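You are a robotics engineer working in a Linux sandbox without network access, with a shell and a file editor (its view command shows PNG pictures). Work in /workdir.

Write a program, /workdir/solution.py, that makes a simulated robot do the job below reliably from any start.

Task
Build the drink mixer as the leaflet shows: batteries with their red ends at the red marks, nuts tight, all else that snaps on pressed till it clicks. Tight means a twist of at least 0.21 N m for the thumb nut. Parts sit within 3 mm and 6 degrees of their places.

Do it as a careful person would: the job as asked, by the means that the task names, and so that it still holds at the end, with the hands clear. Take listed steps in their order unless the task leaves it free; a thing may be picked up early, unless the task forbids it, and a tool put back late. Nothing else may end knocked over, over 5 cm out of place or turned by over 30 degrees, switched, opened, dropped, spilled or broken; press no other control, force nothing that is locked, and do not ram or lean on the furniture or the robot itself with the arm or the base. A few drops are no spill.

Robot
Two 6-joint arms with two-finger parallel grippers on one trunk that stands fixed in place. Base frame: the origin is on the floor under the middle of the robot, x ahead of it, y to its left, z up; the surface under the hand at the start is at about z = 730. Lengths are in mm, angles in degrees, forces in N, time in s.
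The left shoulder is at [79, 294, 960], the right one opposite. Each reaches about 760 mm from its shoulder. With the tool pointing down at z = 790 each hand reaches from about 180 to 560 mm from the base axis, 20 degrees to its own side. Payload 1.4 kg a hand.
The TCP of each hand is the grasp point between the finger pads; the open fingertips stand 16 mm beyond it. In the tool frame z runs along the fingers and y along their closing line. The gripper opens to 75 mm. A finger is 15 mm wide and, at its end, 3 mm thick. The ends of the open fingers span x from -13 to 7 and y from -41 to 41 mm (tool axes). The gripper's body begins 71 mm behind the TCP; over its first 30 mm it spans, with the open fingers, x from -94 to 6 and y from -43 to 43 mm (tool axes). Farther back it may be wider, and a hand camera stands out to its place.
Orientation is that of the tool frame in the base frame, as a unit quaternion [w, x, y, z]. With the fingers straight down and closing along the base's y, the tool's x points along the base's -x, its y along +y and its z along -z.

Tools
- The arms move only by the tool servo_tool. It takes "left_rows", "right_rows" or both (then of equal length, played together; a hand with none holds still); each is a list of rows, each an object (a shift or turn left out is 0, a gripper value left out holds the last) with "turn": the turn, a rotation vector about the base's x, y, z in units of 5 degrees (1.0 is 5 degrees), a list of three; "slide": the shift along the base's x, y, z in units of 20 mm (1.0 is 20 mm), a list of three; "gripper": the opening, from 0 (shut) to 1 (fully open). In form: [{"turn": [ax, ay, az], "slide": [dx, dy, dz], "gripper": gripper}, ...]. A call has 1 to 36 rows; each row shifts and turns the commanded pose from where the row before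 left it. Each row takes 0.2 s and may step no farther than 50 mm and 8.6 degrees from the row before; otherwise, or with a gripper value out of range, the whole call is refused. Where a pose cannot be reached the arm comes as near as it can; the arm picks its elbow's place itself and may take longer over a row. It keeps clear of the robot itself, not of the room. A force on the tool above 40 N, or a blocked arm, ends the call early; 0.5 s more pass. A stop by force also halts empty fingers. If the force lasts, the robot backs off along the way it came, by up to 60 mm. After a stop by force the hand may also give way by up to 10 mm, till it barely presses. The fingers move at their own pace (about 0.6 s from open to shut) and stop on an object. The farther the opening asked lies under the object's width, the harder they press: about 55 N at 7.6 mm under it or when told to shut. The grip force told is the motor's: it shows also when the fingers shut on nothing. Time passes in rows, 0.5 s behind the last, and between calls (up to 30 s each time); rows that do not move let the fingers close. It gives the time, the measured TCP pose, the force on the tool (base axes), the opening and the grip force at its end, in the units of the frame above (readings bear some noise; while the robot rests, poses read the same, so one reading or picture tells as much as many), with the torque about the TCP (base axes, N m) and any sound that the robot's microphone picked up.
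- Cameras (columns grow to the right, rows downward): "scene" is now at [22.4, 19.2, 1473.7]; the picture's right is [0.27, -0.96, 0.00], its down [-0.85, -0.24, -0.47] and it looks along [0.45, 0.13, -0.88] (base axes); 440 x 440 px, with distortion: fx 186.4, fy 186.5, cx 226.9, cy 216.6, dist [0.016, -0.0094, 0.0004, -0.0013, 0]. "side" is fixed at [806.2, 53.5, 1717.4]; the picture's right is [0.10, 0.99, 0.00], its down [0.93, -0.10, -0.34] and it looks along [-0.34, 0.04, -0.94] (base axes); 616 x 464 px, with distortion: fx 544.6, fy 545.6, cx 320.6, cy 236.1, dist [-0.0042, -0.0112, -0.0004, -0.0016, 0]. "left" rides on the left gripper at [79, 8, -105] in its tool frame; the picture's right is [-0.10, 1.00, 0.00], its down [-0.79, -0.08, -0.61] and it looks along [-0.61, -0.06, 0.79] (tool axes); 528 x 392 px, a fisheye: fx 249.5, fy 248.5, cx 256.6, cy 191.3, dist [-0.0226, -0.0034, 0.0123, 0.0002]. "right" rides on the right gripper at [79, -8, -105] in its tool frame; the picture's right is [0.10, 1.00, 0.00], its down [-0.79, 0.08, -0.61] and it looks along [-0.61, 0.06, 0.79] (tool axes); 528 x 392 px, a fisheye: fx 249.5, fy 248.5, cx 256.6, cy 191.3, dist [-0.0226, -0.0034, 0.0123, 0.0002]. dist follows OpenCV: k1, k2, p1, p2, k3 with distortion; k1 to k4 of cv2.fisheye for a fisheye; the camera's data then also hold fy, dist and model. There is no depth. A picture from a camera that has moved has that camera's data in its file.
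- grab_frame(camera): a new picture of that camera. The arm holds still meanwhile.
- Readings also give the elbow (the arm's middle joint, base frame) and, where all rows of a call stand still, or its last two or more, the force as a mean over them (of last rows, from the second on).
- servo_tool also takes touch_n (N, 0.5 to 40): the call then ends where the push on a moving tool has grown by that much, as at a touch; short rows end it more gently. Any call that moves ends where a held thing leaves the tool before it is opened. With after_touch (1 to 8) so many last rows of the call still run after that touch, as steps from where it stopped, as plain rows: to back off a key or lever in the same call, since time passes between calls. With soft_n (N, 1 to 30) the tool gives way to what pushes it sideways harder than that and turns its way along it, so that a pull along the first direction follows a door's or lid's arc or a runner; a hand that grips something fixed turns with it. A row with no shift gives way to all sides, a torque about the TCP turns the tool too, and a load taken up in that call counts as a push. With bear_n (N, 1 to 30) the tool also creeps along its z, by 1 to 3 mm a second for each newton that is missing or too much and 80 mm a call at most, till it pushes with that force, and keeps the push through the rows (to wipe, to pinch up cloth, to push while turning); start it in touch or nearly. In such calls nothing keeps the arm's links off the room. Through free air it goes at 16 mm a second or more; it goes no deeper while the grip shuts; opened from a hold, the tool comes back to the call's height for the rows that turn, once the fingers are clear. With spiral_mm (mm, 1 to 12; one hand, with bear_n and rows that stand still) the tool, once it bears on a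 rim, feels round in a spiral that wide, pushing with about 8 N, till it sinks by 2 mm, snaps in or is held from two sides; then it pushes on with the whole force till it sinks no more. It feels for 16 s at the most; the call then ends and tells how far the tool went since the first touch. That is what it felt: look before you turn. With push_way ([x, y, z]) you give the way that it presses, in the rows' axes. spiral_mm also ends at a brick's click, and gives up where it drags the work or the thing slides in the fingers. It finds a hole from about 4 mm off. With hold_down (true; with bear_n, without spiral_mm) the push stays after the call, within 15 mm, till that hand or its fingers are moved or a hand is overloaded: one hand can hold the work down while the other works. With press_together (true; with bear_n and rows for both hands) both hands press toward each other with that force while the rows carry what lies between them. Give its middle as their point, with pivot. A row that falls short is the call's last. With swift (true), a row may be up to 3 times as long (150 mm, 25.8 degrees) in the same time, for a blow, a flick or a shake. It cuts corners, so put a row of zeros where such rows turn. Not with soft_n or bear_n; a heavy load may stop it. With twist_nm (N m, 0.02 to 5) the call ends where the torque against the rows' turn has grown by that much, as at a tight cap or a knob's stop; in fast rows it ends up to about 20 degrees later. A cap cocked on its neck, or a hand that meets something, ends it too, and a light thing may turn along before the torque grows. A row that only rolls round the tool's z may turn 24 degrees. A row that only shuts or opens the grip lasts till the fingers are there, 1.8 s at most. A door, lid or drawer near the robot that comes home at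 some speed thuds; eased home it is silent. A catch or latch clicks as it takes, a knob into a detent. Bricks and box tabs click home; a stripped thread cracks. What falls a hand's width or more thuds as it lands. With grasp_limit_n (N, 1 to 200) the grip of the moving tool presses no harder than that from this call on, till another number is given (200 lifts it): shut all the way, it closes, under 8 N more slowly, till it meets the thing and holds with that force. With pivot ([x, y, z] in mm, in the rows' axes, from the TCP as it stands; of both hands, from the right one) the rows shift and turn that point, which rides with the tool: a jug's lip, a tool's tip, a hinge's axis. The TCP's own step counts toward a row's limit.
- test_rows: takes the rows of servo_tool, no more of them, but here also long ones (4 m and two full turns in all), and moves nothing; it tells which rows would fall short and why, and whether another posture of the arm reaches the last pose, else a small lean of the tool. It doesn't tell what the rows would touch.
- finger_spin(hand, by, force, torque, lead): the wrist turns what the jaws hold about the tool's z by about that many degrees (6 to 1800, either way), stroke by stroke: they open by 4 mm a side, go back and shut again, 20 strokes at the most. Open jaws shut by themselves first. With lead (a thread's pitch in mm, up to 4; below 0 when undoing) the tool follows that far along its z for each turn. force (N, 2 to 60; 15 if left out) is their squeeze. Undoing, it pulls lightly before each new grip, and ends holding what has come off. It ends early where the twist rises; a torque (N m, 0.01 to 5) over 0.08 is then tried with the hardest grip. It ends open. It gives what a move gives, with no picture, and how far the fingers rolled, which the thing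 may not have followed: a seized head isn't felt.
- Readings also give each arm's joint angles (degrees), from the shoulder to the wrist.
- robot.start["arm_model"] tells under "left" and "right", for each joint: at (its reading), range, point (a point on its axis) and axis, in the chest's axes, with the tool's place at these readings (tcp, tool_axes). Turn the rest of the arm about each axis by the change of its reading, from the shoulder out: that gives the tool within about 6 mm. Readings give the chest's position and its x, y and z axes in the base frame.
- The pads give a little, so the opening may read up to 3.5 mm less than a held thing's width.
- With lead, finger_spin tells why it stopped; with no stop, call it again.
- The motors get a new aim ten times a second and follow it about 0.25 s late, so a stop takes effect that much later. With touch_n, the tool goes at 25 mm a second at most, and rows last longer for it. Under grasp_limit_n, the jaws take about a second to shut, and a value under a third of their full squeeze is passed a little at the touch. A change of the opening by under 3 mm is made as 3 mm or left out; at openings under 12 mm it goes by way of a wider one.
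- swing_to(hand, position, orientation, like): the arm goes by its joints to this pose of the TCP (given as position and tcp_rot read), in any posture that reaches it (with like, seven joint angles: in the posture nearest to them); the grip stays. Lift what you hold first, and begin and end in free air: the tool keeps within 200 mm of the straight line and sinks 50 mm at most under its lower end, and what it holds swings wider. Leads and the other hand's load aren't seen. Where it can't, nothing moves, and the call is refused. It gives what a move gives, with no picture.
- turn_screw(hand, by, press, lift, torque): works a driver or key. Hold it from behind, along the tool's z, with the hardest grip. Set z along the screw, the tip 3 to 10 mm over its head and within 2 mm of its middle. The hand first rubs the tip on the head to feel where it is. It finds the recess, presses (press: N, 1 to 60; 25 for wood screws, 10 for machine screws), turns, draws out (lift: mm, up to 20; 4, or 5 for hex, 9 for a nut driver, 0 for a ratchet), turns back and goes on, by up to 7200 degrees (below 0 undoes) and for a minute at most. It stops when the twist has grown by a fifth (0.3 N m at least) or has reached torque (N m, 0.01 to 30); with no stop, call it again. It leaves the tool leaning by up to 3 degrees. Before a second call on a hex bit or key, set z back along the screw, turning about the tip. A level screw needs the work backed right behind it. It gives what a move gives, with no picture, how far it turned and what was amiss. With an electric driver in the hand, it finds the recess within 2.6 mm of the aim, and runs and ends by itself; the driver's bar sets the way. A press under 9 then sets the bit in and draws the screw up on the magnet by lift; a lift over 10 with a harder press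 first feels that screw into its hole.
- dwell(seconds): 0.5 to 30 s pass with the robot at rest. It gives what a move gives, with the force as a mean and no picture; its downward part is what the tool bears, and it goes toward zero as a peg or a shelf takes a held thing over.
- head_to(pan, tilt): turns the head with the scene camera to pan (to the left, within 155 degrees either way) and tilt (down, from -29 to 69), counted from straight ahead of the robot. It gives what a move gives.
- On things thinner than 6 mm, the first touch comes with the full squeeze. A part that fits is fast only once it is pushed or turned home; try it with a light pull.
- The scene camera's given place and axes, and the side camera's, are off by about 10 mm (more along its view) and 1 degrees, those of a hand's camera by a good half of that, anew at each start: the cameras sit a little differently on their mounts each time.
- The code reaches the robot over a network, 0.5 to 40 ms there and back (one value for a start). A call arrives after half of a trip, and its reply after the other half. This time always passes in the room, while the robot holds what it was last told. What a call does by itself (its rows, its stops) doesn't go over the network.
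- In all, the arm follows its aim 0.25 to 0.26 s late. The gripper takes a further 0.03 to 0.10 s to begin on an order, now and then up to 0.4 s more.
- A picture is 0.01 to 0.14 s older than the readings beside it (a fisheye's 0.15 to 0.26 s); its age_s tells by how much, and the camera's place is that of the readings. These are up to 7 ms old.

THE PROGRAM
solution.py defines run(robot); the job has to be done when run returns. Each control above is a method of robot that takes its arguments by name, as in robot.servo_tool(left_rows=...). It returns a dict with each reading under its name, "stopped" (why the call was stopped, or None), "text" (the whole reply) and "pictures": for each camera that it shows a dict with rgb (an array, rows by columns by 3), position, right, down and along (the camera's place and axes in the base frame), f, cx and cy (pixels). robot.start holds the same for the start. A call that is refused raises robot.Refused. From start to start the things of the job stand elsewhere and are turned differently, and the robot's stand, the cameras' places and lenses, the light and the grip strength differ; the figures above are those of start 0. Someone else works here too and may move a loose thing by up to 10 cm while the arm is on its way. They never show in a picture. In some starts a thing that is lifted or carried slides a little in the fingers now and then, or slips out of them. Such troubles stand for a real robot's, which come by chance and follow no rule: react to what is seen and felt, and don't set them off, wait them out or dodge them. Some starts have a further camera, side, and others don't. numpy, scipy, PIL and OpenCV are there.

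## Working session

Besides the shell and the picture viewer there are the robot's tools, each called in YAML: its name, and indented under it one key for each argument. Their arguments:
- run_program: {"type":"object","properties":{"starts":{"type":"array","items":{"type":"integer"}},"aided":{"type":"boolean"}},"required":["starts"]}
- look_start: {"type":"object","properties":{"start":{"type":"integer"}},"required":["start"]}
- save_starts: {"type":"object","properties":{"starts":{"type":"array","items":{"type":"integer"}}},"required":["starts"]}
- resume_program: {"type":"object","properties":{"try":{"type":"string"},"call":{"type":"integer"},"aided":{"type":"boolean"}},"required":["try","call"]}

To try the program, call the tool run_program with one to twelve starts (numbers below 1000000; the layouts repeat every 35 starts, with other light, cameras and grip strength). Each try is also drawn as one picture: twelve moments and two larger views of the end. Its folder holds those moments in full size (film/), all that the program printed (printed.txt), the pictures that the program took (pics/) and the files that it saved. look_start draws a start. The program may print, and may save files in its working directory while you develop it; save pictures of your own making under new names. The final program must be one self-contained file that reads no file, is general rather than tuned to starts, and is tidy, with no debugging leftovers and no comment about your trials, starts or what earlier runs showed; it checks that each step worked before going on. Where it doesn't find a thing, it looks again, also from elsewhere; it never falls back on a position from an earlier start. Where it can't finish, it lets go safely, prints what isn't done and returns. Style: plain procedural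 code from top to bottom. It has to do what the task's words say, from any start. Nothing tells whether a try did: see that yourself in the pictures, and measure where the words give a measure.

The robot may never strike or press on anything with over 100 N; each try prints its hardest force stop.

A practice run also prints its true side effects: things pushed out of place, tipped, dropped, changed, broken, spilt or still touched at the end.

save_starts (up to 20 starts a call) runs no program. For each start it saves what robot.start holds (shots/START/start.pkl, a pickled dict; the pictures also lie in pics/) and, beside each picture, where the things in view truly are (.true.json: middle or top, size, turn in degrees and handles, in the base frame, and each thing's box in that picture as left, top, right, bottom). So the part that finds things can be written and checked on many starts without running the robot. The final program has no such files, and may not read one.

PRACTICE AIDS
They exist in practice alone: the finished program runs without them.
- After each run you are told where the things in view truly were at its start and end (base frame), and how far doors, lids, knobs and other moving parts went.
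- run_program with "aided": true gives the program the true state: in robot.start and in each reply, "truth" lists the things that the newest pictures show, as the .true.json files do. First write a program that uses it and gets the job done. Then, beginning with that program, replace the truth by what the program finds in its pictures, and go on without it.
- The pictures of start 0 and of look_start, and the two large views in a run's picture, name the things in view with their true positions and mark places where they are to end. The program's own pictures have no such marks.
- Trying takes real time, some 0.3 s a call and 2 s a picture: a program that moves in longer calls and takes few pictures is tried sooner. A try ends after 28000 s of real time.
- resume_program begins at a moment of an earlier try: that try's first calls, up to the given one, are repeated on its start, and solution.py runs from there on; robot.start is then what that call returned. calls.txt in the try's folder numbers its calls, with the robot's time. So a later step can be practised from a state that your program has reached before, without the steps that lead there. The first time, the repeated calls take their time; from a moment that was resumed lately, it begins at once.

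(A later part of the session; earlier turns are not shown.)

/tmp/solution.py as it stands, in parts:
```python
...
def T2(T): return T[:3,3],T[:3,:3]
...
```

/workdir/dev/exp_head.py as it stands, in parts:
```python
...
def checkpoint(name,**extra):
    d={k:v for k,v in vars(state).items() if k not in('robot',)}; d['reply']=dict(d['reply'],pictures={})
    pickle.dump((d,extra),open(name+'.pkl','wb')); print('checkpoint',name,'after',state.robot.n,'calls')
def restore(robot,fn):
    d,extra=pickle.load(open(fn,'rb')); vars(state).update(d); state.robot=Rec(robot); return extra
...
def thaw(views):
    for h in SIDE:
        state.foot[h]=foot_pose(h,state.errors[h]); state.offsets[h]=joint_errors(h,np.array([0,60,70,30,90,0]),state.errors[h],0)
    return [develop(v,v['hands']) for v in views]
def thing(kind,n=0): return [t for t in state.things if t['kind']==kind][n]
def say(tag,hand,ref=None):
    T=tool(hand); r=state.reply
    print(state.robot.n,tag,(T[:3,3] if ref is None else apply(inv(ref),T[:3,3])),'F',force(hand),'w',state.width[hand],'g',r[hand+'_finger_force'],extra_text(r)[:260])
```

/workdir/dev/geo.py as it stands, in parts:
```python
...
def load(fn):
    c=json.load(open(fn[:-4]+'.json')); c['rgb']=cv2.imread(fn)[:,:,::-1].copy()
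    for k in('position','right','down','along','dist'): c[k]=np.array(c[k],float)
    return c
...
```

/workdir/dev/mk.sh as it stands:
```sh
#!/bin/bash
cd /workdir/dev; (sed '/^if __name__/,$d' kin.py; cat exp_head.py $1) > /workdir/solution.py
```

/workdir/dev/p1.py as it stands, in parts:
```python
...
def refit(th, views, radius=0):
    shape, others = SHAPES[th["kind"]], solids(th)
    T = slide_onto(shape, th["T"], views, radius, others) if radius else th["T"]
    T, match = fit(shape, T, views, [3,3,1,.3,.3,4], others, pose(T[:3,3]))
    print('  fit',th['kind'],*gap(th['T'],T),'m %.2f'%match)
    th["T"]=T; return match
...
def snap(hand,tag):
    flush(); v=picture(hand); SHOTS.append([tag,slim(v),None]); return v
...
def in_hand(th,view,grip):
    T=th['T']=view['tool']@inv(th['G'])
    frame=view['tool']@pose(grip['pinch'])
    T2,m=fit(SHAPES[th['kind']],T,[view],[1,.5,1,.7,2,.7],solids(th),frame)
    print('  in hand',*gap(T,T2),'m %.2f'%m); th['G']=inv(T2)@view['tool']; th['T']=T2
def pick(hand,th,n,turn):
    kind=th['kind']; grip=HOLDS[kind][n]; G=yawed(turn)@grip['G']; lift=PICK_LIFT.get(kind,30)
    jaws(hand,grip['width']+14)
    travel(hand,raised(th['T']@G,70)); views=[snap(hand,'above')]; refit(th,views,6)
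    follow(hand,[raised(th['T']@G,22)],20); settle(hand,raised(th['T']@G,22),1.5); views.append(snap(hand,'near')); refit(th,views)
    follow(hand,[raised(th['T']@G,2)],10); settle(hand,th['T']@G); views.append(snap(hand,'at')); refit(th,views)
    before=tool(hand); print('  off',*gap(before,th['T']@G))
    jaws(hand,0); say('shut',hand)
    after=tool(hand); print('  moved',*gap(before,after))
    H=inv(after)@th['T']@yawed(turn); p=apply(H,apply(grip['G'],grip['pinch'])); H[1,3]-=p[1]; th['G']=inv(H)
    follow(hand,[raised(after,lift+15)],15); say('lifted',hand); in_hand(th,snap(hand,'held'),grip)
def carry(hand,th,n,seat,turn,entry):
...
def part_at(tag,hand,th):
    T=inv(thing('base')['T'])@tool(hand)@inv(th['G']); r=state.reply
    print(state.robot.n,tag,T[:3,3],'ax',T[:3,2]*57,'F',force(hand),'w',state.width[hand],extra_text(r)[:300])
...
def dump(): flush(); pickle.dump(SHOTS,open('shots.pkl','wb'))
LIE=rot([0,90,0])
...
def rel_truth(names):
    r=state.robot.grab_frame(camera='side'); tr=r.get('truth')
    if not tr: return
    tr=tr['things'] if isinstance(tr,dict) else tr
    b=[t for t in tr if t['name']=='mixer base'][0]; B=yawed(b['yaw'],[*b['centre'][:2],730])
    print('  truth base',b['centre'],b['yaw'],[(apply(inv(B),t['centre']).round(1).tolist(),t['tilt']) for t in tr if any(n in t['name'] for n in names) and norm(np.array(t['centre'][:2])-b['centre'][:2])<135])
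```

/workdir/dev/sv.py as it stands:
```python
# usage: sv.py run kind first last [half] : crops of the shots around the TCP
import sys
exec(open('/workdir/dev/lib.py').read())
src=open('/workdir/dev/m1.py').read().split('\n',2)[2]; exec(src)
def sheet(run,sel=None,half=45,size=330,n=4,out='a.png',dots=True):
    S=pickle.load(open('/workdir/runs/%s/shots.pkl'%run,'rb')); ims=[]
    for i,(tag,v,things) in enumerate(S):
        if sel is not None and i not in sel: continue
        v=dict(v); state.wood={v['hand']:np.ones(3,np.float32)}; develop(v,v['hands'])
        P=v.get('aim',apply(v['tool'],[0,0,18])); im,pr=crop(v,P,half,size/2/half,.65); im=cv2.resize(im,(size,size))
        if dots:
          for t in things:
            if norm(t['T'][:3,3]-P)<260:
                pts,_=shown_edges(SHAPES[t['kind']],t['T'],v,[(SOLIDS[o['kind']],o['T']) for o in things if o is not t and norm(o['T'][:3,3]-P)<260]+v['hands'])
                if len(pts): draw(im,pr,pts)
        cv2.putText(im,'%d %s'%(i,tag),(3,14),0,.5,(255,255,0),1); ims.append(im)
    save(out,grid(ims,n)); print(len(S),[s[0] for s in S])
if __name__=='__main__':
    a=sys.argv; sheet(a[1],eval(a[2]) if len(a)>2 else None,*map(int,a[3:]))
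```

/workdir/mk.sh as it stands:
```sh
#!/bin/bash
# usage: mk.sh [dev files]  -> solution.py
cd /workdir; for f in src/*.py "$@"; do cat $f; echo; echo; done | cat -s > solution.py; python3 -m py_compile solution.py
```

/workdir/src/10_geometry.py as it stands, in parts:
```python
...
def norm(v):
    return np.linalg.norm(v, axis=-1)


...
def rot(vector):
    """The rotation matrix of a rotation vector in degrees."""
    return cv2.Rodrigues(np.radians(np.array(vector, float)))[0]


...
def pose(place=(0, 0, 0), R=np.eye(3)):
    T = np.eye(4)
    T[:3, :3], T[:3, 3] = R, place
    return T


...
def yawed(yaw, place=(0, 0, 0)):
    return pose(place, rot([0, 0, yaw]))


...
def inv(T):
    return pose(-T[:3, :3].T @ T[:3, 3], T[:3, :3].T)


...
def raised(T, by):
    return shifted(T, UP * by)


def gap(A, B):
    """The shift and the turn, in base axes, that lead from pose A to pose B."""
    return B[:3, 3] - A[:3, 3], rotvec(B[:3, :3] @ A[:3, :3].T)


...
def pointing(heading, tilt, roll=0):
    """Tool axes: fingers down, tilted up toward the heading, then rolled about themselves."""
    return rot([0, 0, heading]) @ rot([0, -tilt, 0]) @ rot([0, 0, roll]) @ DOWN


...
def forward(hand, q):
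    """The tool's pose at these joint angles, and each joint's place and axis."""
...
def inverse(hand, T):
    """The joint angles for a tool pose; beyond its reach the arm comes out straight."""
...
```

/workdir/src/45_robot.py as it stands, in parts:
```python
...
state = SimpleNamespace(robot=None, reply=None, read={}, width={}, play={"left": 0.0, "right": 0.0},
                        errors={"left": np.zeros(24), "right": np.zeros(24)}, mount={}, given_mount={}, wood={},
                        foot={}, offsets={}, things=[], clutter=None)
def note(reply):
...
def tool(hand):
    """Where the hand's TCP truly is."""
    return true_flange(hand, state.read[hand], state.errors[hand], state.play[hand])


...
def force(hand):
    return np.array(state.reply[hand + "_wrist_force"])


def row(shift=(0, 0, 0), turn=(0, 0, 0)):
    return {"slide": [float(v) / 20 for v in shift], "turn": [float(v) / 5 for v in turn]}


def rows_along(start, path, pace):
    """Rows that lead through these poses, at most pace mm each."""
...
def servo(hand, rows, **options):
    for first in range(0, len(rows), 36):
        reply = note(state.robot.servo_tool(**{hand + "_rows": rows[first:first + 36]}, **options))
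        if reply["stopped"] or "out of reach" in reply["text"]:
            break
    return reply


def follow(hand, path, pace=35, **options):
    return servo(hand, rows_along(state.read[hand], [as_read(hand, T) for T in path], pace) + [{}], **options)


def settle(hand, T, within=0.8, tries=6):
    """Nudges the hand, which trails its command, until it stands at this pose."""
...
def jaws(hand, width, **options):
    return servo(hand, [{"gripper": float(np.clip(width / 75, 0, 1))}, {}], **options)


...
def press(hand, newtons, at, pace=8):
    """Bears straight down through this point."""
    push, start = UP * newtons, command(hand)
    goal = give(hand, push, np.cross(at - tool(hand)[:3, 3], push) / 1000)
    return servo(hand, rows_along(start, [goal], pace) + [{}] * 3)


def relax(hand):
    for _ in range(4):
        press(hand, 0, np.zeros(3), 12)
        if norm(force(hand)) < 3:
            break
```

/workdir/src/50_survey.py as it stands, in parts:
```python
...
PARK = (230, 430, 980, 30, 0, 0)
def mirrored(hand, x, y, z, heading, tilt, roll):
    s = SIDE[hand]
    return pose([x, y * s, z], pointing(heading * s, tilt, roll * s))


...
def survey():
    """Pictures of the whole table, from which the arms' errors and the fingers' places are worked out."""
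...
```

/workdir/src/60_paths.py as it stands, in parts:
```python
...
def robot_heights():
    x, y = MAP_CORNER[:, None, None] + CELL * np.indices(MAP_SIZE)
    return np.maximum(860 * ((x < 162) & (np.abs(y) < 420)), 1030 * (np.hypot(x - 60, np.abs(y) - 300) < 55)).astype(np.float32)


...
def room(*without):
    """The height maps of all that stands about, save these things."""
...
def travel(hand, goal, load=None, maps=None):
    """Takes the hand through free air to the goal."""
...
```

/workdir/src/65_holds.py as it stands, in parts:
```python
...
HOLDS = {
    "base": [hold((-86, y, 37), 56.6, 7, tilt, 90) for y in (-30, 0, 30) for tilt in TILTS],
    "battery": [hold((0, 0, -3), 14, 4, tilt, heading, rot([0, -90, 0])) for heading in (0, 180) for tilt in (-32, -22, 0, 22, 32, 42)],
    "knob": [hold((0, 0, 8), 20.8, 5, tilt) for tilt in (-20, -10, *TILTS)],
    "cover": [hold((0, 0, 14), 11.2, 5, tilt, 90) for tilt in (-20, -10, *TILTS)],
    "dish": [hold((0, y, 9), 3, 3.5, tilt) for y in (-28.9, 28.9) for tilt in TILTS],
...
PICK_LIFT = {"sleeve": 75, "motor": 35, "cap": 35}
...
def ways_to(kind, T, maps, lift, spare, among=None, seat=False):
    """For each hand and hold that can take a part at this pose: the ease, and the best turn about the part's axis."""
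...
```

View /workdir/v/a.png

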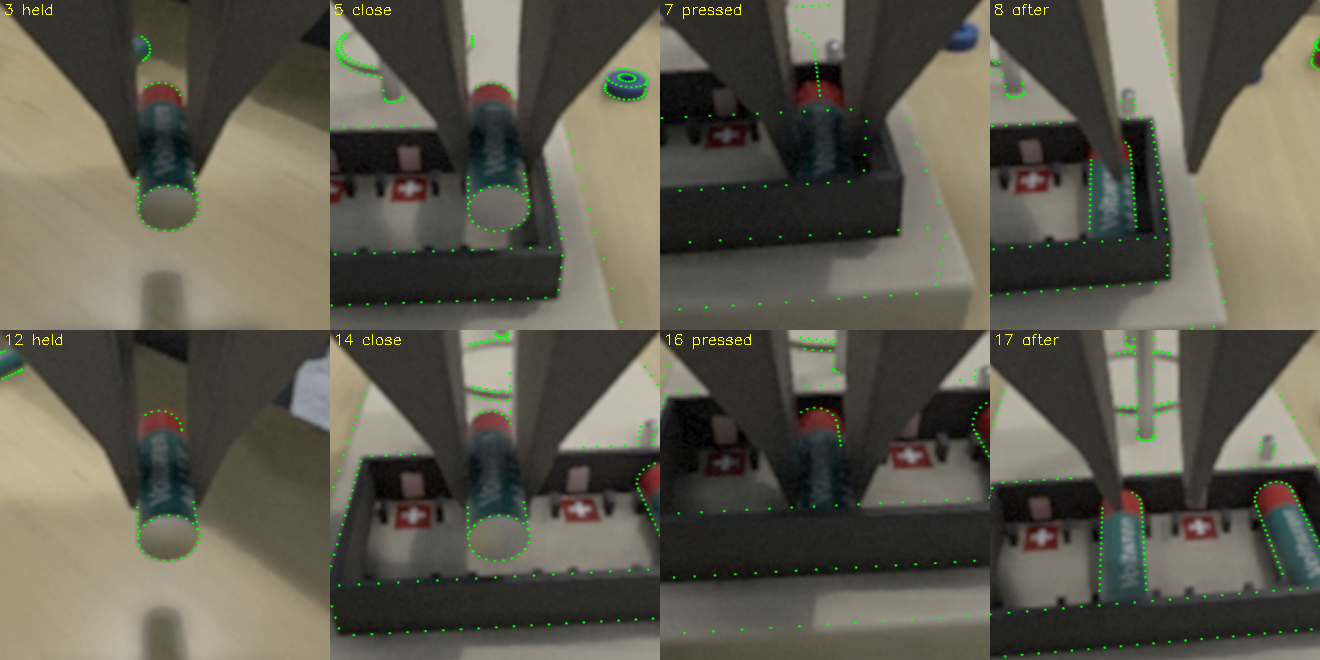

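```bash
cd /workdir && cat >> dev/p1.py <<'E'
SEATS={'battery':([pose([-86,y,31],LIE) for y in(42,14,-14,-42)],19,3),'knob':([pose([-26,-50,24])],9,8),'cover':([pose([-86,0,38])],6,10),
 'dish':([pose([50,0,24])],4,8),'beaker':([pose([50,0,26])],11,8),'sleeve':([pose([-4,0,24]),pose([104,0,24])],146,8),'bridge':([pose([50,0,138])],32,8),
 'ring':([pose([-4,0,150]),pose([104,0,150])],20,8),'nut':([pose([-4,0,158]),pose([104,0,158])],12,8),'whisk':([pose([50,0,50])],100,8),'motor':([pose([50,0,160])],3,8),'cap':([pose([50,0,185])],15,8)}
def best_job(kind):
    seats,entry,spare=SEATS[kind]; best=None; B=thing('base')['T']
    for th in state.things:
        if th['kind']!=kind or th.get('on'): continue
        maps=room(th); a=ways_to(kind,th['T'],maps,PICK_LIFT.get(kind,30)+15,14)
        for s in seats:
            if any(t.get('on') and t['kind']==kind and norm(t['T'][:2,3]-(B@s)[:2,3])<9 for t in state.things): continue
            b=ways_to(kind,B@s,maps,entry+15,spare,list(a),True) if a else {}
            for k in b:
                sc=min(a[k][0],b[k][0])+.2*(a[k][0]+b[k][0])
                if best is None or sc>best[0]: best=(sc,th,s,*k,a[k][1],b[k][1])
    print('JOB',kind,best and (best[2][:3,3],best[3:],'tilt',HOLDS[kind][best[4]]['tilt'],int(best[0])))
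    return best[1:]
def height(hand,th,seat): return (inv(thing('base')['T']@seat)@tool(hand)@inv(th['G']))[:3,3]@seat[2,:3]
def let_go(hand,th,seat,k,up=45):
    relax(hand); part_at('relaxed',hand,th)
    th['T']=tool(hand)@inv(th['G']); th['on']=True
    jaws(hand,HOLDS[th['kind']][k]['width']+SEATS[th['kind']][2])
    follow(hand,[raised(tool(hand),up)],10); refit(th,[snap(hand,'after')]); print('  sits',(inv(thing('base')['T'])@th['T'])[:3,3])
    rel_truth([{'ring':'buffer','bridge':'bridge'}.get(th['kind'],th['kind'])])
def mount(kind,forces=(5,10,16,24),release=True):
    th,seat,hand,k,t1,t2=best_job(kind); entry=SEATS[kind][1]
    if state.last not in (None,hand): travel(state.last,mirrored(state.last,*PARK))
    state.last=hand
    pick(hand,th,k,t1); goal=carry(hand,th,k,seat,t2,entry)
    ups=[entry-3,entry-9]+list(np.arange(entry-25,3,-25))
    for up in [u for u in ups if u>2]+[1]:
        follow(hand,[goal(up)],5,touch_n=8); part_at('down%d'%up,hand,th)
        if state.reply['stopped']: break
    snap(hand,'down')
    for f in forces:
        press(hand,f,(tool(hand)@inv(th['G']))[:3,3]); part_at('press%d'%f,hand,th)
        if 'heard' in state.reply['text']: break
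    if release: let_go(hand,th,seat,k)
    return hand,th,seat,k,goal
E
cat > dev/e6.py <<'E'
def run(robot):
    views=thaw(restore(robot,'/workdir/runs/008_start2/survey.pkl')['views']); note(robot.start)
    state.things=pickle.load(open('/workdir/dev/things2.pkl','rb')); state.clutter=robot_heights(); state.last=None
    try:
        for n in range(4): mount('battery',(6,12,18)); checkpoint('bat%d'%n)
        for kind in ('knob','cover'): mount(kind); checkpoint(kind)
        for kind in ('dish','beaker'): mount(kind,(5,10,16)); checkpoint(kind)
    finally: dump()
E
./mk.sh dev/exp_head.py dev/p1.py dev/e6.py
```

```text
(no output)
```

resume_program:
  try: "008_start2"
  call: 54
  aided: true

```text
start 2: the program crashed; ended at 216 s after 120 calls; force stops 0; side effects: none; picture: runs/013_start2/film.png
truly, at the start (base frame, mm): mixer base middle [496.0, -7.0, 815.0], turned -86.0 degrees; drip dish middle [569.0, 269.0, 736.0], turned 79.0 degrees; steel beaker middle [557.0, 173.0, 775.0], turned -90.0 degrees; motor bridge middle [263.0, -169.0, 736.0], turned -170.0 degrees; post sleeve middle [425.0, -347.0, 795.0], turned -90.0 degrees; buffer ring middle [336.0, 77.0, 734.0], turned 124.0 degrees; post sleeve middle [475.0, -347.0, 795.0], turned -90.0 degrees; buffer ring middle [382.0, -53.0, 734.0], turned 85.0 degrees; whisk middle [394.0, -194.0, 786.0], turned -14.0 degrees; mixer battery middle [247.0, 225.0, 737.0], turned -126.0 degrees; mixer battery middle [214.0, 32.0, 737.0], turned 16.0 degrees; mixer battery middle [271.0, -33.0, 737.0], turned 19.0 degrees; mixer battery middle [297.0, 139.0, 737.0], turned -133.0 degrees; thumb nut middle [309.0, -357.0, 737.0], turned -34.0 degrees; thumb nut middle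 [558.0, -204.0, 737.0], turned -5.0 degrees; battery cover middle [424.0, 290.0, 740.0], turned -93.0 degrees
truly, at the end (base frame, mm): mixer base middle [495.0, -7.0, 815.0], turned -86.0 degrees; drip dish middle [569.0, 269.0, 736.0], turned 79.0 degrees; steel beaker middle [557.0, 173.0, 775.0], turned -90.0 degrees; motor bridge middle [263.0, -169.0, 736.0], turned -170.0 degrees; post sleeve middle [425.0, -347.0, 795.0], turned -90.0 degrees; buffer ring middle [336.0, 77.0, 734.0], turned 124.0 degrees; post sleeve middle [475.0, -347.0, 795.0], turned -90.0 degrees; buffer ring middle [382.0, -53.0, 734.0], turned 85.0 degrees; whisk middle [394.0, -194.0, 786.0], turned -14.0 degrees; mixer battery middle [531.0, 82.0, 762.0], turned -86.0 degrees; mixer battery middle [214.0, 32.0, 737.0], turned 16.0 degrees; mixer battery middle [447.0, 80.0, 770.0], turned -87.0 degrees; mixer battery middle [492.0, 87.0, 773.0], turned -77.0 degrees; thumb nut middle [309.0, -357.0, 737.0], turned -34.0 degrees; thumb nut middle [558.0, -204.0, 737.0], turned -5.0 degrees; battery cover middle [424.0, 290.0, 740.0], turned -93.0 degrees
y [-0.3  0.4  0.2] [-0.  -0.  -0.9] m 0.49
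  sits [-86.1  42.6  32.5]
  truth base [495.0, -7.0, 815.0] -86.0 [([-86.3, 42.1, 32.0], 7), ([-94.0, 3.6, 43.0], 22)]
checkpoint bat1 after 79 calls
JOB battery (array([-86., -42.,  31.]), ('left', 2, 10, 10), 'tilt', 0, 29)
  fit battery [ 0.1  1.3 -0.4] [-0.   0.   0.3] m 0.43
  fit battery [-0.3  0.1 -1.4] [-0.   0.1 -0.4] m 0.38
  fit battery [ 0.6  0.5 -2.1] [-0.   0.1  0. ] m 0.46
  off [ 1.2  1.5 -3.2] [0.3 0.2 0.1]
93 shut [265.1 -29.4 747.1] F [-1.   1.1  4.2] w 12.9 g 51.5 
  moved [-0.1  0.1 -1.3] [ 0. -0.  0.]
94 lifted [262.  -24.1 779.5] F [ 3.5 -4.4 -2.2] w 12.9 g 50.7 
  in hand [-0.4 -0.  -0.3] [ 0.1 -0.2 -0.2] m 0.52
  base [-0.2  0.9  0.8] [ 0.4 -0.2 -0.1] m 0.37
  in hand [-0.1  0.1  0.1] [ 0.6  0.1 -0. ] m 0.53
  base [-0.4  0.   0.2] [ 0.1 -0.1 -0. ] m 0.37
  in hand [-0.1  0.2  0.2] [ 0.   0.  -0.1] m 0.47
  off [-0.2 -0.2 -0.2] [-0.   0.1  0.3]
110 down16 [-85.5 -41.5  49.5] ax [57.   0.1  0.3] F [ 0.6 -0.2  0.7] w 12.9 
111 down10 [-86.2 -42.4  47.3] ax [57.   0.1  0.1] F [-0.5  1.1  0.1] w 12.9 stopped in row 3 (left hand): the force on the tool changed by as much as was asked; the commanded pose now lies on the row's line, as far along as the tool got
113 press6 [-88.5 -45.   45.1] ax [57.  -0.2 -0.4] F [ 0.1 -0.4  4.5] w 12.9 
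114 press12 [-88.3 -45.4  36.3] ax [57.  -0.7 -0.3] F [ 1.5 -0.4  8.6] w 12.9 
115 press18 [-88.2 -45.5  31.9] ax [57.  -0.7 -0.4] F [ 1.  -1.9 17. ] w 12.9 
116 relaxed [-87.4 -41.8  36. ] ax [57.  -1.1 -0.5] F [-1.3  1.4  0.9] w 12.9 
  fit battery [ 0.3 -0.4  0.1] [ 0.   0.  -4.3] m 0.33
  sits [-86.9 -41.6  36.2]
  truth base [495.0, -7.0, 815.0] -86.0 [([-86.3, 42.1, 32.0], 7), ([-90.1, -41.8, 40.0], 29), ([-94.0, 3.6, 43.0], 22)]
checkpoint bat2 after 120 calls
JOB battery None
Traceback (most recent call last):
  File "solution.py", line 961, in run
    for n in range(4): mount('battery',(6,12,18)); checkpoint('bat%d'%n)
                       ~~~~~^^^^^^^^^^^^^^^^^^^^^
  File "solution.py", line 942, in mount
    th,seat,hand,k,t1,t2=best_job(kind); entry=SEATS[kind][1]
                         ~~~~~~~~^^^^^^
  File "solution.py", line 933, in best_job
    return best[1:]
           ~~~~^^^^
TypeError: 'NoneType' object is not subscriptable
```

```bash
cd /workdir && head -42 runs/013_start2/printed.txt | cut -c1-160; python3 dev/sv.py 013_start2 "[2,3,5,6,7,13,14,18,19,21,22,23]"
```

```text
JOB battery (array([-86.,  14.,  31.]), ('left', 3, 0, 0), 'tilt', 22, 38)
  fit battery [-0.9 -0.6 -0.5] [ 0.  -0.  -0.3] m 0.59
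  fit battery [-0.6 -0.6 -1.4] [ 0.1 -0.1  0.2] m 0.57
  fit battery [-0.3 -0.1 -0.1] [ 0.1 -0.1 -0.3] m 0.47
  off [ 0.1 -0.4  0.2] [ 0.2 -0.2 -0.2]
15 shut [294.  153.9 748.1] F [-0.2 -0.6  1. ] w 12.7 g 51.2 
  moved [-1.1  1.3 -0.1] [0.3 0.2 0.2]
16 lifted [294.3 153.5 789.9] F [ 0.1  0.7 -1.2] w 12.7 g 50.9 
  in hand [-0.4 -0.8  0.8] [ 0.6 -0.5 -0.4] m 0.71
  base [ 0.3  0.2 -2.3] [-0.   0.   0.4] m 0.41
  in hand [-0.   0.3  0. ] [-0. -0. -0.] m 0.57
  base [-0.3  0.2  0.3] [ 0.6  0.7 -0.5] m 0.35
  in hand [0.  0.  0.1] [0.2 0.  0.1] m 0.60
  off [-0.8  0.  -0. ] [-0.  -0.1 -0. ]
31 down16 [-85.6  15.1  49.7] ax [57.  -0.   0.3] F [ 2.4 -0.4  2.1] w 12.7 
32 down10 [-86.4  14.3  49.8] ax [57.  0.  0.] F [-0.3  0.1 -0.4] w 12.7 stopped in row 3 (left hand): the force on the tool changed by as much as was asked; th
34 press6 [-87.5  14.   47.5] ax [57.  -0.  -0.3] F [-0.7 -0.4  6.5] w 12.7 
35 press12 [-87.6  11.9  43.7] ax [57.  -0.2 -1. ] F [ 1.9 -1.5  9.7] w 12.7 
36 press18 [-88.6  12.   36.6] ax [56.9 -0.7 -2.4] F [ 1.3 -1.4 16.7] w 12.7 
38 relaxed [-89.5  10.6  40.6] ax [56.9 -0.6 -3. ] F [-0.1 -0.2  1.6] w 12.7 
  fit battery [ 0.7 -0.1  0. ] [-0.  -0.   0.2] m 0.16
  sits [-89.3  11.3  40.7]
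  truth base [495.0, -7.0, 815.0] -86.0 [([-94.0, 3.6, 43.0], 21)]
checkpoint bat0 after 42 calls
JOB battery (array([-86.,  42.,  31.]), ('left', 3, 0, 0), 'tilt', 22, 32)
  fit battery [-2.4 -1.3 -0.7] [ 0.  -0.  -0.1] m 0.67
  fit battery [-0.4 -0.4 -0.8] [ 0.1 -0.1 -0. ] m 0.66
  fit battery [-0.  -0.1  0.1] [ 0.1 -0.1 -0. ] m 0.59
  off [ 0.3  0.3 -0.3] [0.4 0.  0.3]
52 shut [238.9 236.9 748.4] F [-1.3 -0.7  0.6] w 12.7 g 51.3 
  moved [-1.8  0.9 -0.1] [0.3 0.6 0.2]
53 lifted [237.3 236.2 792.1] F [-0.6  0.9 -1. ] w 12.7 g 50.9 
  in hand [-0.4 -0.9  1.6] [-0.5  0.4 -0.4] m 0.58
  base [ 0.7 -1.5  0.6] [-0.8 -0.5  0.3] m 0.41
  in hand [-0.2  0.1  0.2] [-0.2 -0.  -0.2] m 0.48
  base [-0.1 -0.3  0.1] [-0.2 -0.5  0.1] m 0.42
  in hand [0.2 0.2 0.1] [ 0.2  0.  -0.2] m 0.50
  off [ 0.   0.3 -2. ] [ 0.1  0.3 -0.2]
71 down16 [-84.7  42.9  52.4] ax [57.   0.1  0.1] F [ 2.  -0.7  0.8] w 12.7 stopped in row 3 (left hand): the force on the tool changed by as much as was asked;
73 press6 [-86.   44.2  42.1] ax [57.  -0.  -0.2] F [-1.9  0.5 -0.1] w 12.7 
74 press12 [-87.8  40.1  28.6] ax [57.  -0.1 -1.1] F [ 4.  -2.2 11.3] w 12.7 heard: snap
75 relaxed [-85.6  42.9  32.2] ax [57.   0.  -0.6] F [-2.1  0.9  0.7] w 12.7 
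24 ['above', 'near', 'at', 'held', 'over', 'close', 'down', 'after', 'above', 'near', 'at', 'held', 'over', 'close', 'down', 'after', 'above', 'near', 'at', 'held', 'over', 'close', 'down', 'after']
```

View /workdir/v/a.png

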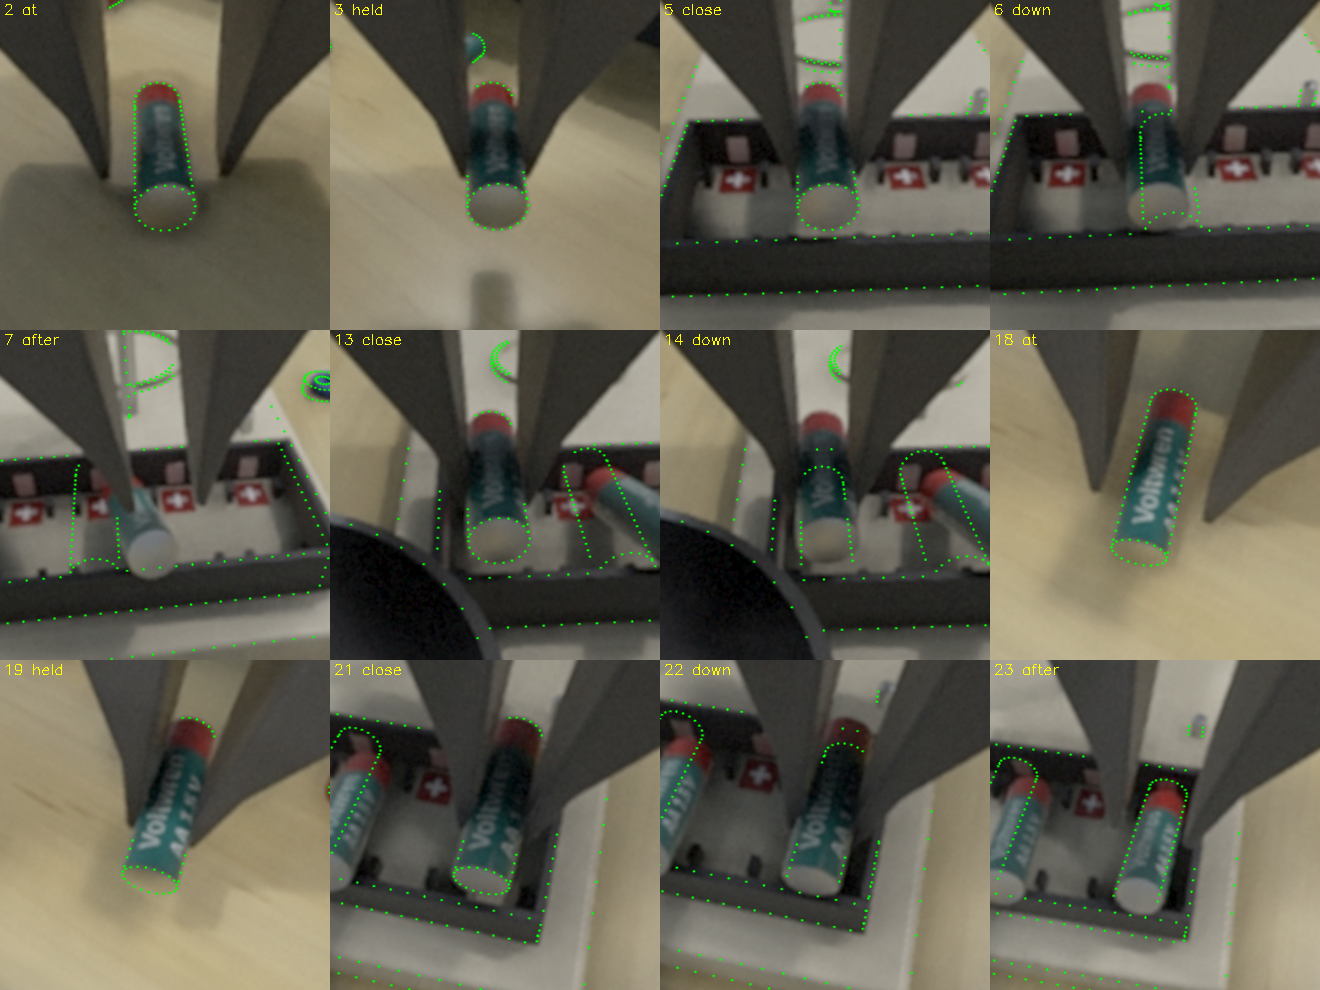

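```bash
cd /workdir && python3 - <<'E'
p='/workdir/dev/p1.py'; s=open(p).read()
s=s[:s.index('def mount(kind')]
s+='''
def put(hand,th,T,pace=5): return follow(hand,[thing('base')['T']@T@th['G']],pace)
def mount(kind,forces=(5,10,16,24),release=True,spiral=4):
    th,seat,hand,k,t1,t2=best_job(kind); entry=SEATS[kind][1]
    if state.last not in (None,hand): travel(state.last,mirrored(state.last,*PARK))
    state.last=hand
    pick(hand,th,k,t1); goal=carry(hand,th,k,seat,t2,entry+(6 if kind=='battery' else 0)); S=seat@yawed(t2)
    if kind=='battery':
        def pitched(a,x,z): return pose(S[:3,3]+[x,0,z],rot([0,-a,0])@S[:3,:3])
        B=thing('base')['T']
        put(hand,th,pitched(12,3,26)); settle(hand,B@pitched(12,3,17)@th['G'],1.2); part_at('in',hand,th)
        put(hand,th,pitched(12,-3.5,17)); part_at('wall',hand,th)
        servo(hand,rows_along(pose(),[inv(pose((B@S)[:3,3]))@B@pitched(0,-3.5,8)@inv(B@pitched(12,-3.5,17))@pose((B@S)[:3,3])][:0],5)+rows_along(B@pitched(12,-3.5,17)@th['G'],[B@pitched(0,-3,9)@th['G']],3)+[{}]); part_at('level',hand,th)
        put(hand,th,pitched(0,0,3)); part_at('down',hand,th)
    else:
        follow(hand,[goal(max(entry-8,-2))],4); part_at('enter',hand,th)
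        if entry>5 and height(hand,th,seat).sum()>entry-3:
            servo(hand,[{}],bear_n=6,spiral_mm=spiral,push_way=[0,0,-1]); part_at('spiral',hand,th); relax(hand); part_at('relaxed',hand,th)
        h=height(hand,th,seat).sum()
        for up in list(np.arange(h-15,8,-25))+[0]:
            follow(hand,[goal(up)],6); part_at('down%d'%up,hand,th)
            if height(hand,th,seat).sum()>up+9: break
    snap(hand,'down')
    for f in forces:
        press(hand,f,(tool(hand)@inv(th['G']))[:3,3]); part_at('press%d'%f,hand,th)
        if 'heard' in state.reply['text']: break
    if release: let_go(hand,th,seat,k)
    return hand,th,seat,k,goal
'''
s=s.replace("def height(hand,th,seat): return (inv(thing('base')['T']@seat)@tool(hand)@inv(th['G']))[:3,3]@seat[2,:3]","def height(hand,th,seat): return (inv(thing('base')['T'])@tool(hand)@inv(th['G']))[2,3]-seat[2,3]")
s=s.replace("    print('  fit',","    if VERB: print('  fit',").replace("    print('  in hand',*gap(T,T2),'m %.2f'%m);","    print('  in hand',*gap(T,T2),'m %.2f'%m)\n   ").replace("print('  moved',*gap(before,after))","pass")
s="VERB=1\n"+s
open(p,'w').write(s)
E
sed -i 's/for n in range(4): mount/for n in range(3): mount/' dev/e6.py; ./mk.sh dev/exp_head.py dev/p1.py dev/e6.py
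```

```text
(no output)
```

resume_program:
  try: "008_start2"
  call: 54
  aided: true

```text
start 2: the program ran to its end; ended at 490 s after 298 calls; force stops 0; side effects: none; picture: runs/014_start2/film.png
truly, at the start (base frame, mm): mixer base middle [496.0, -7.0, 815.0], turned -86.0 degrees; drip dish middle [569.0, 269.0, 736.0], turned 79.0 degrees; steel beaker middle [557.0, 173.0, 775.0], turned -90.0 degrees; motor bridge middle [263.0, -169.0, 736.0], turned -170.0 degrees; post sleeve middle [425.0, -347.0, 795.0], turned -90.0 degrees; buffer ring middle [336.0, 77.0, 734.0], turned 124.0 degrees; post sleeve middle [475.0, -347.0, 795.0], turned -90.0 degrees; buffer ring middle [382.0, -53.0, 734.0], turned 85.0 degrees; whisk middle [394.0, -194.0, 786.0], turned -14.0 degrees; mixer battery middle [247.0, 225.0, 737.0], turned -126.0 degrees; mixer battery middle [214.0, 32.0, 737.0], turned 16.0 degrees; mixer battery middle [271.0, -33.0, 737.0], turned 19.0 degrees; mixer battery middle [297.0, 139.0, 737.0], turned -133.0 degrees; thumb nut middle [309.0, -357.0, 737.0], turned -34.0 degrees; thumb nut middle [558.0, -204.0, 737.0], turned -5.0 degrees; battery cover middle [424.0, 290.0, 740.0], turned -93.0 degrees
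truly, at the end (base frame, mm): mixer base middle [495.0, -7.0, 815.0], turned -86.0 degrees; drip dish middle [497.0, -57.0, 760.0], turned 119.0 degrees; steel beaker middle [495.0, -57.0, 804.0], turned 8.0 degrees; motor bridge middle [263.0, -169.0, 736.0], turned -170.0 degrees; post sleeve middle [425.0, -347.0, 795.0], turned -90.0 degrees; buffer ring middle [336.0, 77.0, 734.0], turned 124.0 degrees; post sleeve middle [475.0, -347.0, 795.0], turned -90.0 degrees; buffer ring middle [382.0, -53.0, 734.0], turned 85.0 degrees; whisk middle [394.0, -194.0, 786.0], turned -14.0 degrees; mixer battery middle [214.0, 32.0, 737.0], turned 16.0 degrees; mixer battery middle [447.0, 76.0, 763.0], turned -86.0 degrees; thumb nut middle [309.0, -357.0, 737.0], turned -34.0 degrees; thumb nut middle [558.0, -204.0, 737.0], turned -5.0 degrees; battery cover middle [511.0, 73.0, 781.0], turned -84.0 degrees; speed knob middle [443.0, 15.0, 763.0], turned 110.0 degrees; motor middle [433.0, -259.0, 751.0], turned 32.0 degrees
248 enter [51.5  1.9 29.8] ax [-0.4 -0.3 57. ] F [-1.1  0.2  1.1] w 2.0 
249 down0 [53.2  3.2 29.4] ax [-0.8 -0.6 57. ] F [-0.8  0.8  2. ] w 2.0 
251 press5 [53.3  2.1 27.8] ax [-0.7 -0.1 57. ] F [-0.5  0.5  4.3] w 2.0 
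252 press10 [50.9 -2.1 21.9] ax [-0.4  0.8 57. ] F [ 0.6 -0.2  9.6] w 2.0 
253 press16 [52.8 -1.2 25.4] ax [-1.2  1.4 57. ] F [-0.7  1.2  2.1] w 2.0 stops so far: 1 | stopped in row 11 (left hand): the arm was blocked; the commanded pose is now the measured one
254 relaxed [51.5  0.1 25.7] ax [-1.   1.1 57. ] F [0.6 0.8 0.1] w 2.0 stops so far: 1
  fit dish [0.  1.1 0.6] [ 0.  -0.1  0.2] m 0.34
  sits [50.4  0.2 26.3]
  truth base [495.0, -7.0, 815.0] -86.0 [([51.2, 1.4, 30.0], 0)]
checkpoint dish after 258 calls
JOB beaker (array([50.,  0., 26.]), ('left', 8, 270, 90), 'tilt', 65, 41)
  fit beaker [-0.2  6.  -0.5] [0.2 0.  0. ] m 0.49
  fit beaker [-0.   0.4  0.1] [0.2 0.  0. ] m 0.33
  fit beaker [ 0.1  0.1 -0.1] [ 0.1 -0.1 -0.1] m 0.27
  off [-0.   0.3 -0.6] [ 0.1 -0.3 -0.3]
269 shut [550.8 200.9 818. ] F [2.3 1.  1.3] w 56.6 g 51.0 stops so far: 1
270 lifted [547.6 200.5 854.7] F [-0.1  0.  -2.2] w 56.6 g 50.4 stops so far: 1
  in hand [ 0.1 -7.4  0.1] [-4.7  0.1  0.1] m 0.40
  base [-1.1 -1.  -0.9] [0.2 0.  0.2] m 0.61
  in hand [ 0.8  0.1 -0.1] [ 0.1 -0.5 -0. ] m 0.37
  base [-0.5 -0.5 -0.1] [-0.  -0.1  0.5] m 0.52
  in hand [-0.4 -0.1 -0. ] [ 0.   0.2 -0. ] m 0.41
  off [0.7 0.9 1.3] [-0.  -0.2 -0.1]
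286 enter [53.6  0.9 34.5] ax [-1.  -0.5 57. ] F [-0.2 -0.2  0. ] w 56.6 stops so far: 1
287 spiral [57.3 14.4 31.6] ax [-1.1 -6.5 56.6] F [-2.8  4.8  8.8] w 56.4 the left tool went since the first touch: [2.8, -0.5, -0.5] | stops so far: 1
288 relaxed [51.3 16.9 34.2] ax [-0.7 -7.4 56.5] F [ 1. -1.  0.] w 56.4 stops so far: 1
289 down0 [50.4 10.4 34.8] ax [-0.4 -2.3 57. ] F [-0.3  0.7  1.2] w 56.4 stops so far: 1
291 press5 [49.3  7.3 32.7] ax [-0.  -1.3 57. ] F [ 0.4 -1.9  4.9] w 56.4 stops so far: 1
292 press10 [50.9  5.1 30.6] ax [-0.  -0.8 57. ] F [-0.4  1.1  8.7] w 56.4 stops so far: 1
293 press16 [50.9 11.1 36.8] ax [-0.5 -2.3 57. ] F [-1.6  1.  -0.1] w 56.4 stops so far: 2 | stopped in row 12 (left hand): the arm was blocked; the commanded pose is now the measured one
294 relaxed [49.6  7.8 34.3] ax [-0.1 -1.5 57. ] F [0.  0.7 1.5] w 56.4 stops so far: 2
  fit beaker [-0.   1.5  0.3] [-0.1  0.  -0.4] m 0.22
  sits [48.   7.9 34.7]
  truth base [495.0, -7.0, 815.0] -86.0 [([49.9, -3.5, 74.0], 0)]
checkpoint beaker after 298 calls
```

```bash
cd /workdir && grep -v '  fit\|in hand\|  base\|  off\|shut\|lifted' runs/014_start2/printed.txt | cut -c1-230
```

```text
JOB battery (array([-86.,  14.,  31.]), ('left', 3, 0, 0), 'tilt', 22, 38)
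29 in [-82.7  13.4  47.2] ax [55.7  0.1 12. ] F [ 5.  -2.  -0.9] w 12.7 
30 wall [-86.6  15.   48.9] ax [55.7  0.2 12.3] F [ 1.1 -1.1 -0.9] w 12.7 
31 level [-89.   18.5  49.2] ax [57.  -0.6  0.9] F [-1.3  1.2  0.1] w 12.7 
32 down [-87.7  18.3  47.2] ax [57.   0.6 -0.1] F [-2.   2.3  5.4] w 12.7 
34 press6 [-89.4  17.3  46.3] ax [57.   0.8 -0.4] F [0.2 0.1 6.4] w 12.7 
35 press12 [-92.   16.9  43.6] ax [57.   0.7 -1.5] F [ 0.7 -1.7 11.5] w 12.7 
36 press18 [-91.   15.9  37.1] ax [57.   0.1 -2.1] F [ 0.1 -0.7 16. ] w 12.7 
37 relaxed [-90.4  15.1  41.6] ax [57.  -0.2 -2.1] F [ 0.4 -0.8  1.6] w 12.7 
  sits [-88.5  14.6  41.9]
  truth base [496.0, -7.0, 815.0] -86.0 [([-92.6, 8.5, 40.0], 35)]
checkpoint bat0 after 41 calls
JOB battery (array([-86., -14.,  31.]), ('left', 3, 0, 0), 'tilt', 22, 33)
72 in [-83.3 -14.8  48.1] ax [55.8 -0.1 11.7] F [-1.1  0.6  1.5] w 12.7 
73 wall [-85.8 -14.4  45.8] ax [55.8 -0.5 11.8] F [ 1.6 -1.4 -0.1] w 12.7 
74 level [-86.2 -12.7  42.1] ax [57.  -0.8  1. ] F [-1.8  0.5 -0.2] w 12.7 
75 down [-84.7 -12.9  36.2] ax [57.   0.1 -0. ] F [-1.8  0.4  0.1] w 12.7 
77 press6 [-85.2 -15.7  32.5] ax [57.  -0.2 -0.3] F [ 1.8 -1.4  5.8] w 12.7 
78 press12 [-85.2 -15.2  28.2] ax [57.  -0.1 -0.5] F [-0.2  0.2 11.3] w 12.7 heard: snap
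79 relaxed [-85.  -14.4  31.1] ax [57.  -0.1 -0.2] F [-1.6  0.7  0.5] w 12.7 
  sits [-84.5 -13.5  31.3]
  truth base [496.0, -7.0, 815.0] -86.0 [([-86.2, -14.0, 32.0], 20), ([-92.4, 11.5, 40.0], 35)]
checkpoint bat1 after 83 calls
JOB battery (array([-86., -42.,  31.]), ('left', 2, 10, 10), 'tilt', 0, 29)
122 in [-83.4 -41.   48. ] ax [55.8  0.1 11.8] F [-4.9  2.7 -0.1] w 12.9 
123 wall [-85.9 -41.6  45.3] ax [55.6 -0.2 12.4] F [-0.4 -1.7 -0.5] w 12.9 
124 level [-86.  -38.1  42.2] ax [57.  -0.4  1.4] F [-0.4  0.9  0.9] w 12.9 
125 down [-84.9 -41.6  34.6] ax [57.  -0.1  0.1] F [-1.   1.1  0.3] w 12.9 
127 press6 [-85.6 -43.   31.1] ax [57.  -0.  -0.1] F [ 0.5 -1.6  5.4] w 12.9 
128 press12 [-84.  -43.9  28.1] ax [57.  -0.3  0. ] F [ 1.6 -1.  10.1] w 12.9 
129 press18 [-83.  -43.3  25.7] ax [57.  -0.3  0.4] F [ 2.7 -1.7 17.6] w 12.7 
132 relaxed [-83.1 -40.9  30.3] ax [57.  -0.3 -0. ] F [-1.   0.9 -1.1] w 12.9 
  sits [-83.7 -42.9  30.5]
  truth base [495.0, -7.0, 815.0] -86.0 [([-86.2, -14.0, 32.0], 20), ([-86.1, -41.1, 33.0], 17), ([-92.4, 11.5, 40.0], 36)]
checkpoint bat2 after 136 calls
JOB knob (array([-26., -50.,  24.]), ('left', 0, 225, 300), 'tilt', -20, 50)
165 enter [-25.8 -49.3  34.2] ax [ 0.1 -0.3 57. ] F [-2.   0.3  4. ] w 19.5 
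166 spiral [-26.2 -49.1  27. ] ax [ 0.5  0.  57. ] F [-4.5 -1.2  9.8] w 19.5 the left tool went since the first touch: [0.2, 0.0, -0.1]
167 relaxed [-25.5 -48.5  31.4] ax [ 0.5 -0.1 57. ] F [-1.7  1.2  0.3] w 19.5 
168 down0 [-25.6 -48.6  28.7] ax [ 0.2 -0.3 57. ] F [-2.1  0.8  2.6] w 19.5 
170 press5 [-25.5 -49.9  27.5] ax [ 0.2  0.2 57. ] F [-1.8  1.6  3.6] w 19.5 
171 press10 [-26.8 -52.3  24.6] ax [ 0.4  0.7 57. ] F [ 0.7 -1.7 10.6] w 19.5 
172 press16 [-24.6 -53.4  22.7] ax [ 0.1  0.8 57. ] F [ 0.6  0.  14.5] w 19.5 heard: snap
173 relaxed [-25.3 -50.3  26.8] ax [ 0.1 -0.4 57. ] F [-0.2  1.2  1.5] w 19.4 
  sits [-26.2 -49.6  26.8]
  truth base [495.0, -7.0, 815.0] -86.0 []
checkpoint knob after 177 calls
JOB cover (array([-86.,   0.,  38.]), ('left', 2, 0, 0), 'tilt', 0, 51)
208 enter [-84.1  -0.4  41.4] ax [-0.3 -0.  57. ] F [-1.  -1.8 14.5] w 11.3 
209 spiral [-82.1   0.   42.5] ax [ 2.1  0.  57. ] F [ 7.9 -3.3  8. ] w 11.1 left hand out of reach, approached as far as the arm can: row 1 (row 1: the arm can't take that pose from this posture; short by 0.0 mm and 0.0 degrees) 
210 relaxed [-80.5   2.4  45.3] ax [ 1.4 -1.  57. ] F [0.8 0.2 2.6] w 11.1 
211 down0 [-81.    2.3  46.2] ax [-1.  -0.7 57. ] F [ 7.  -2.9  6.7] w 11.1 
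213 press5 [-75.8  37.9  51.7] ax [-3.3 -7.9 56.4] F [0.7 2.2 7.5] w 11.1 
214 press10 [-77.7  37.6  50.9] ax [-3.4 -7.9 56.3] F [-4.   2.2  7.6] w 11.1 
215 press16 [-80.1  32.1  45.1] ax [-4.1 -5.8 56.6] F [ 5.1 -0.1 16.5] w 11.1 
216 press24 [-81.3  33.7  43.1] ax [-3.7 -5.8 56.6] F [-1.2  0.4 21.8] w 11.1 
219 relaxed [-82.7  20.   48.1] ax [-3.5 -3.2 56.8] F [-1.1  1.   0.3] w 11.1 
  sits [-81.8  21.7  48. ]
  truth base [495.0, -7.0, 815.0] -86.0 [([-79.8, 19.6, 53.0], 2)]
checkpoint cover after 223 calls
JOB dish (array([50.,  0., 24.]), ('left', 6, 285, 45), 'tilt', 48, 42)
248 enter [51.5  1.9 29.8] ax [-0.4 -0.3 57. ] F [-1.1  0.2  1.1] w 2.0 
249 down0 [53.2  3.2 29.4] ax [-0.8 -0.6 57. ] F [-0.8  0.8  2. ] w 2.0 
251 press5 [53.3  2.1 27.8] ax [-0.7 -0.1 57. ] F [-0.5  0.5  4.3] w 2.0 
252 press10 [50.9 -2.1 21.9] ax [-0.4  0.8 57. ] F [ 0.6 -0.2  9.6] w 2.0 
253 press16 [52.8 -1.2 25.4] ax [-1.2  1.4 57. ] F [-0.7  1.2  2.1] w 2.0 stops so far: 1 | stopped in row 11 (left hand): the arm was blocked; the commanded pose is now the measured one
254 relaxed [51.5  0.1 25.7] ax [-1.   1.1 57. ] F [0.6 0.8 0.1] w 2.0 stops so far: 1
  sits [50.4  0.2 26.3]
  truth base [495.0, -7.0, 815.0] -86.0 [([51.2, 1.4, 30.0], 0)]
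checkpoint dish after 258 calls
JOB beaker (array([50.,  0., 26.]), ('left', 8, 270, 90), 'tilt', 65, 41)
286 enter [53.6  0.9 34.5] ax [-1.  -0.5 57. ] F [-0.2 -0.2  0. ] w 56.6 stops so far: 1
287 spiral [57.3 14.4 31.6] ax [-1.1 -6.5 56.6] F [-2.8  4.8  8.8] w 56.4 the left tool went since the first touch: [2.8, -0.5, -0.5] | stops so far: 1
288 relaxed [51.3 16.9 34.2] ax [-0.7 -7.4 56.5] F [ 1. -1.  0.] w 56.4 stops so far: 1
289 down0 [50.4 10.4 34.8] ax [-0.4 -2.3 57. ] F [-0.3  0.7  1.2] w 56.4 stops so far: 1
291 press5 [49.3  7.3 32.7] ax [-0.  -1.3 57. ] F [ 0.4 -1.9  4.9] w 56.4 stops so far: 1
292 press10 [50.9  5.1 30.6] ax [-0.  -0.8 57. ] F [-0.4  1.1  8.7] w 56.4 stops so far: 1
293 press16 [50.9 11.1 36.8] ax [-0.5 -2.3 57. ] F [-1.6  1.  -0.1] w 56.4 stops so far: 2 | stopped in row 12 (left hand): the arm was blocked; the commanded pose is now the measured one
294 relaxed [49.6  7.8 34.3] ax [-0.1 -1.5 57. ] F [0.  0.7 1.5] w 56.4 stops so far: 2
  sits [48.   7.9 34.7]
  truth base [495.0, -7.0, 815.0] -86.0 [([49.9, -3.5, 74.0], 0)]
checkpoint beaker after 298 calls
```

```bash
cd /workdir && cat > dev/e7.py <<'E'
def run(robot):
    views=thaw(restore(robot,'/workdir/runs/008_start2/survey.pkl')['views']); note(robot.start)
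    state.things=pickle.load(open('/workdir/dev/things2.pkl','rb')); state.clutter=robot_heights(); D=[]
    try:
        for hand,T in (('left',pose([450,100,860],pointing(-70,25))),('right',pose([560,-150,930],pointing(20,45)))):
            travel(hand,T); jaws(hand,20); C=state.read[hand]; q0=inverse(hand,C); d=[]
            seq=list(np.arange(0,1.01,.125))+list(np.arange(.875,-1.01,-.125))+list(np.arange(-.875,.01,.125))+[.9,-.9,.6,-.6,.45,-.45,.3,-.3,.2,-.2,0]
            for s in seq:
                q=q0+s*np.array([1,-1,1,2.5,2.5,2.5]); N=forward(hand,q)[0]
                r=servo(hand,rows_along(C,[N],40)+[{},{}]); C=N
                d.append((q,inverse(hand,state.read[hand]),force(hand),np.array(r[hand+'_torque']),r[hand+'_joint angles']))
            D.append((hand,d)); travel(hand,mirrored(hand,*PARK))
        hand='left'; b=thing('base'); w=ways_to('base',b['T'],room(b),30,14,seat=True); k=max(w,key=lambda k:w[k][0]); print(k,w[k]); hand,n=k
        G=b['T']@HOLDS['base'][n]['G']; jaws(hand,72); travel(hand,raised(G,50)); settle(hand,raised(G,30)); follow(hand,[G],8); settle(hand,G,1.5); jaws(hand,0); say('grip',hand)
        for i in range(9): servo(hand,[row([-10,0,0]),{}]); say('pull',hand)
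        relax(hand); jaws(hand,72); follow(hand,[raised(tool(hand),60)],10)
    finally: pickle.dump(D,open('fric.pkl','wb'))
E
./mk.sh dev/exp_head.py dev/p1.py dev/e7.py
```

```text
(no output)
```

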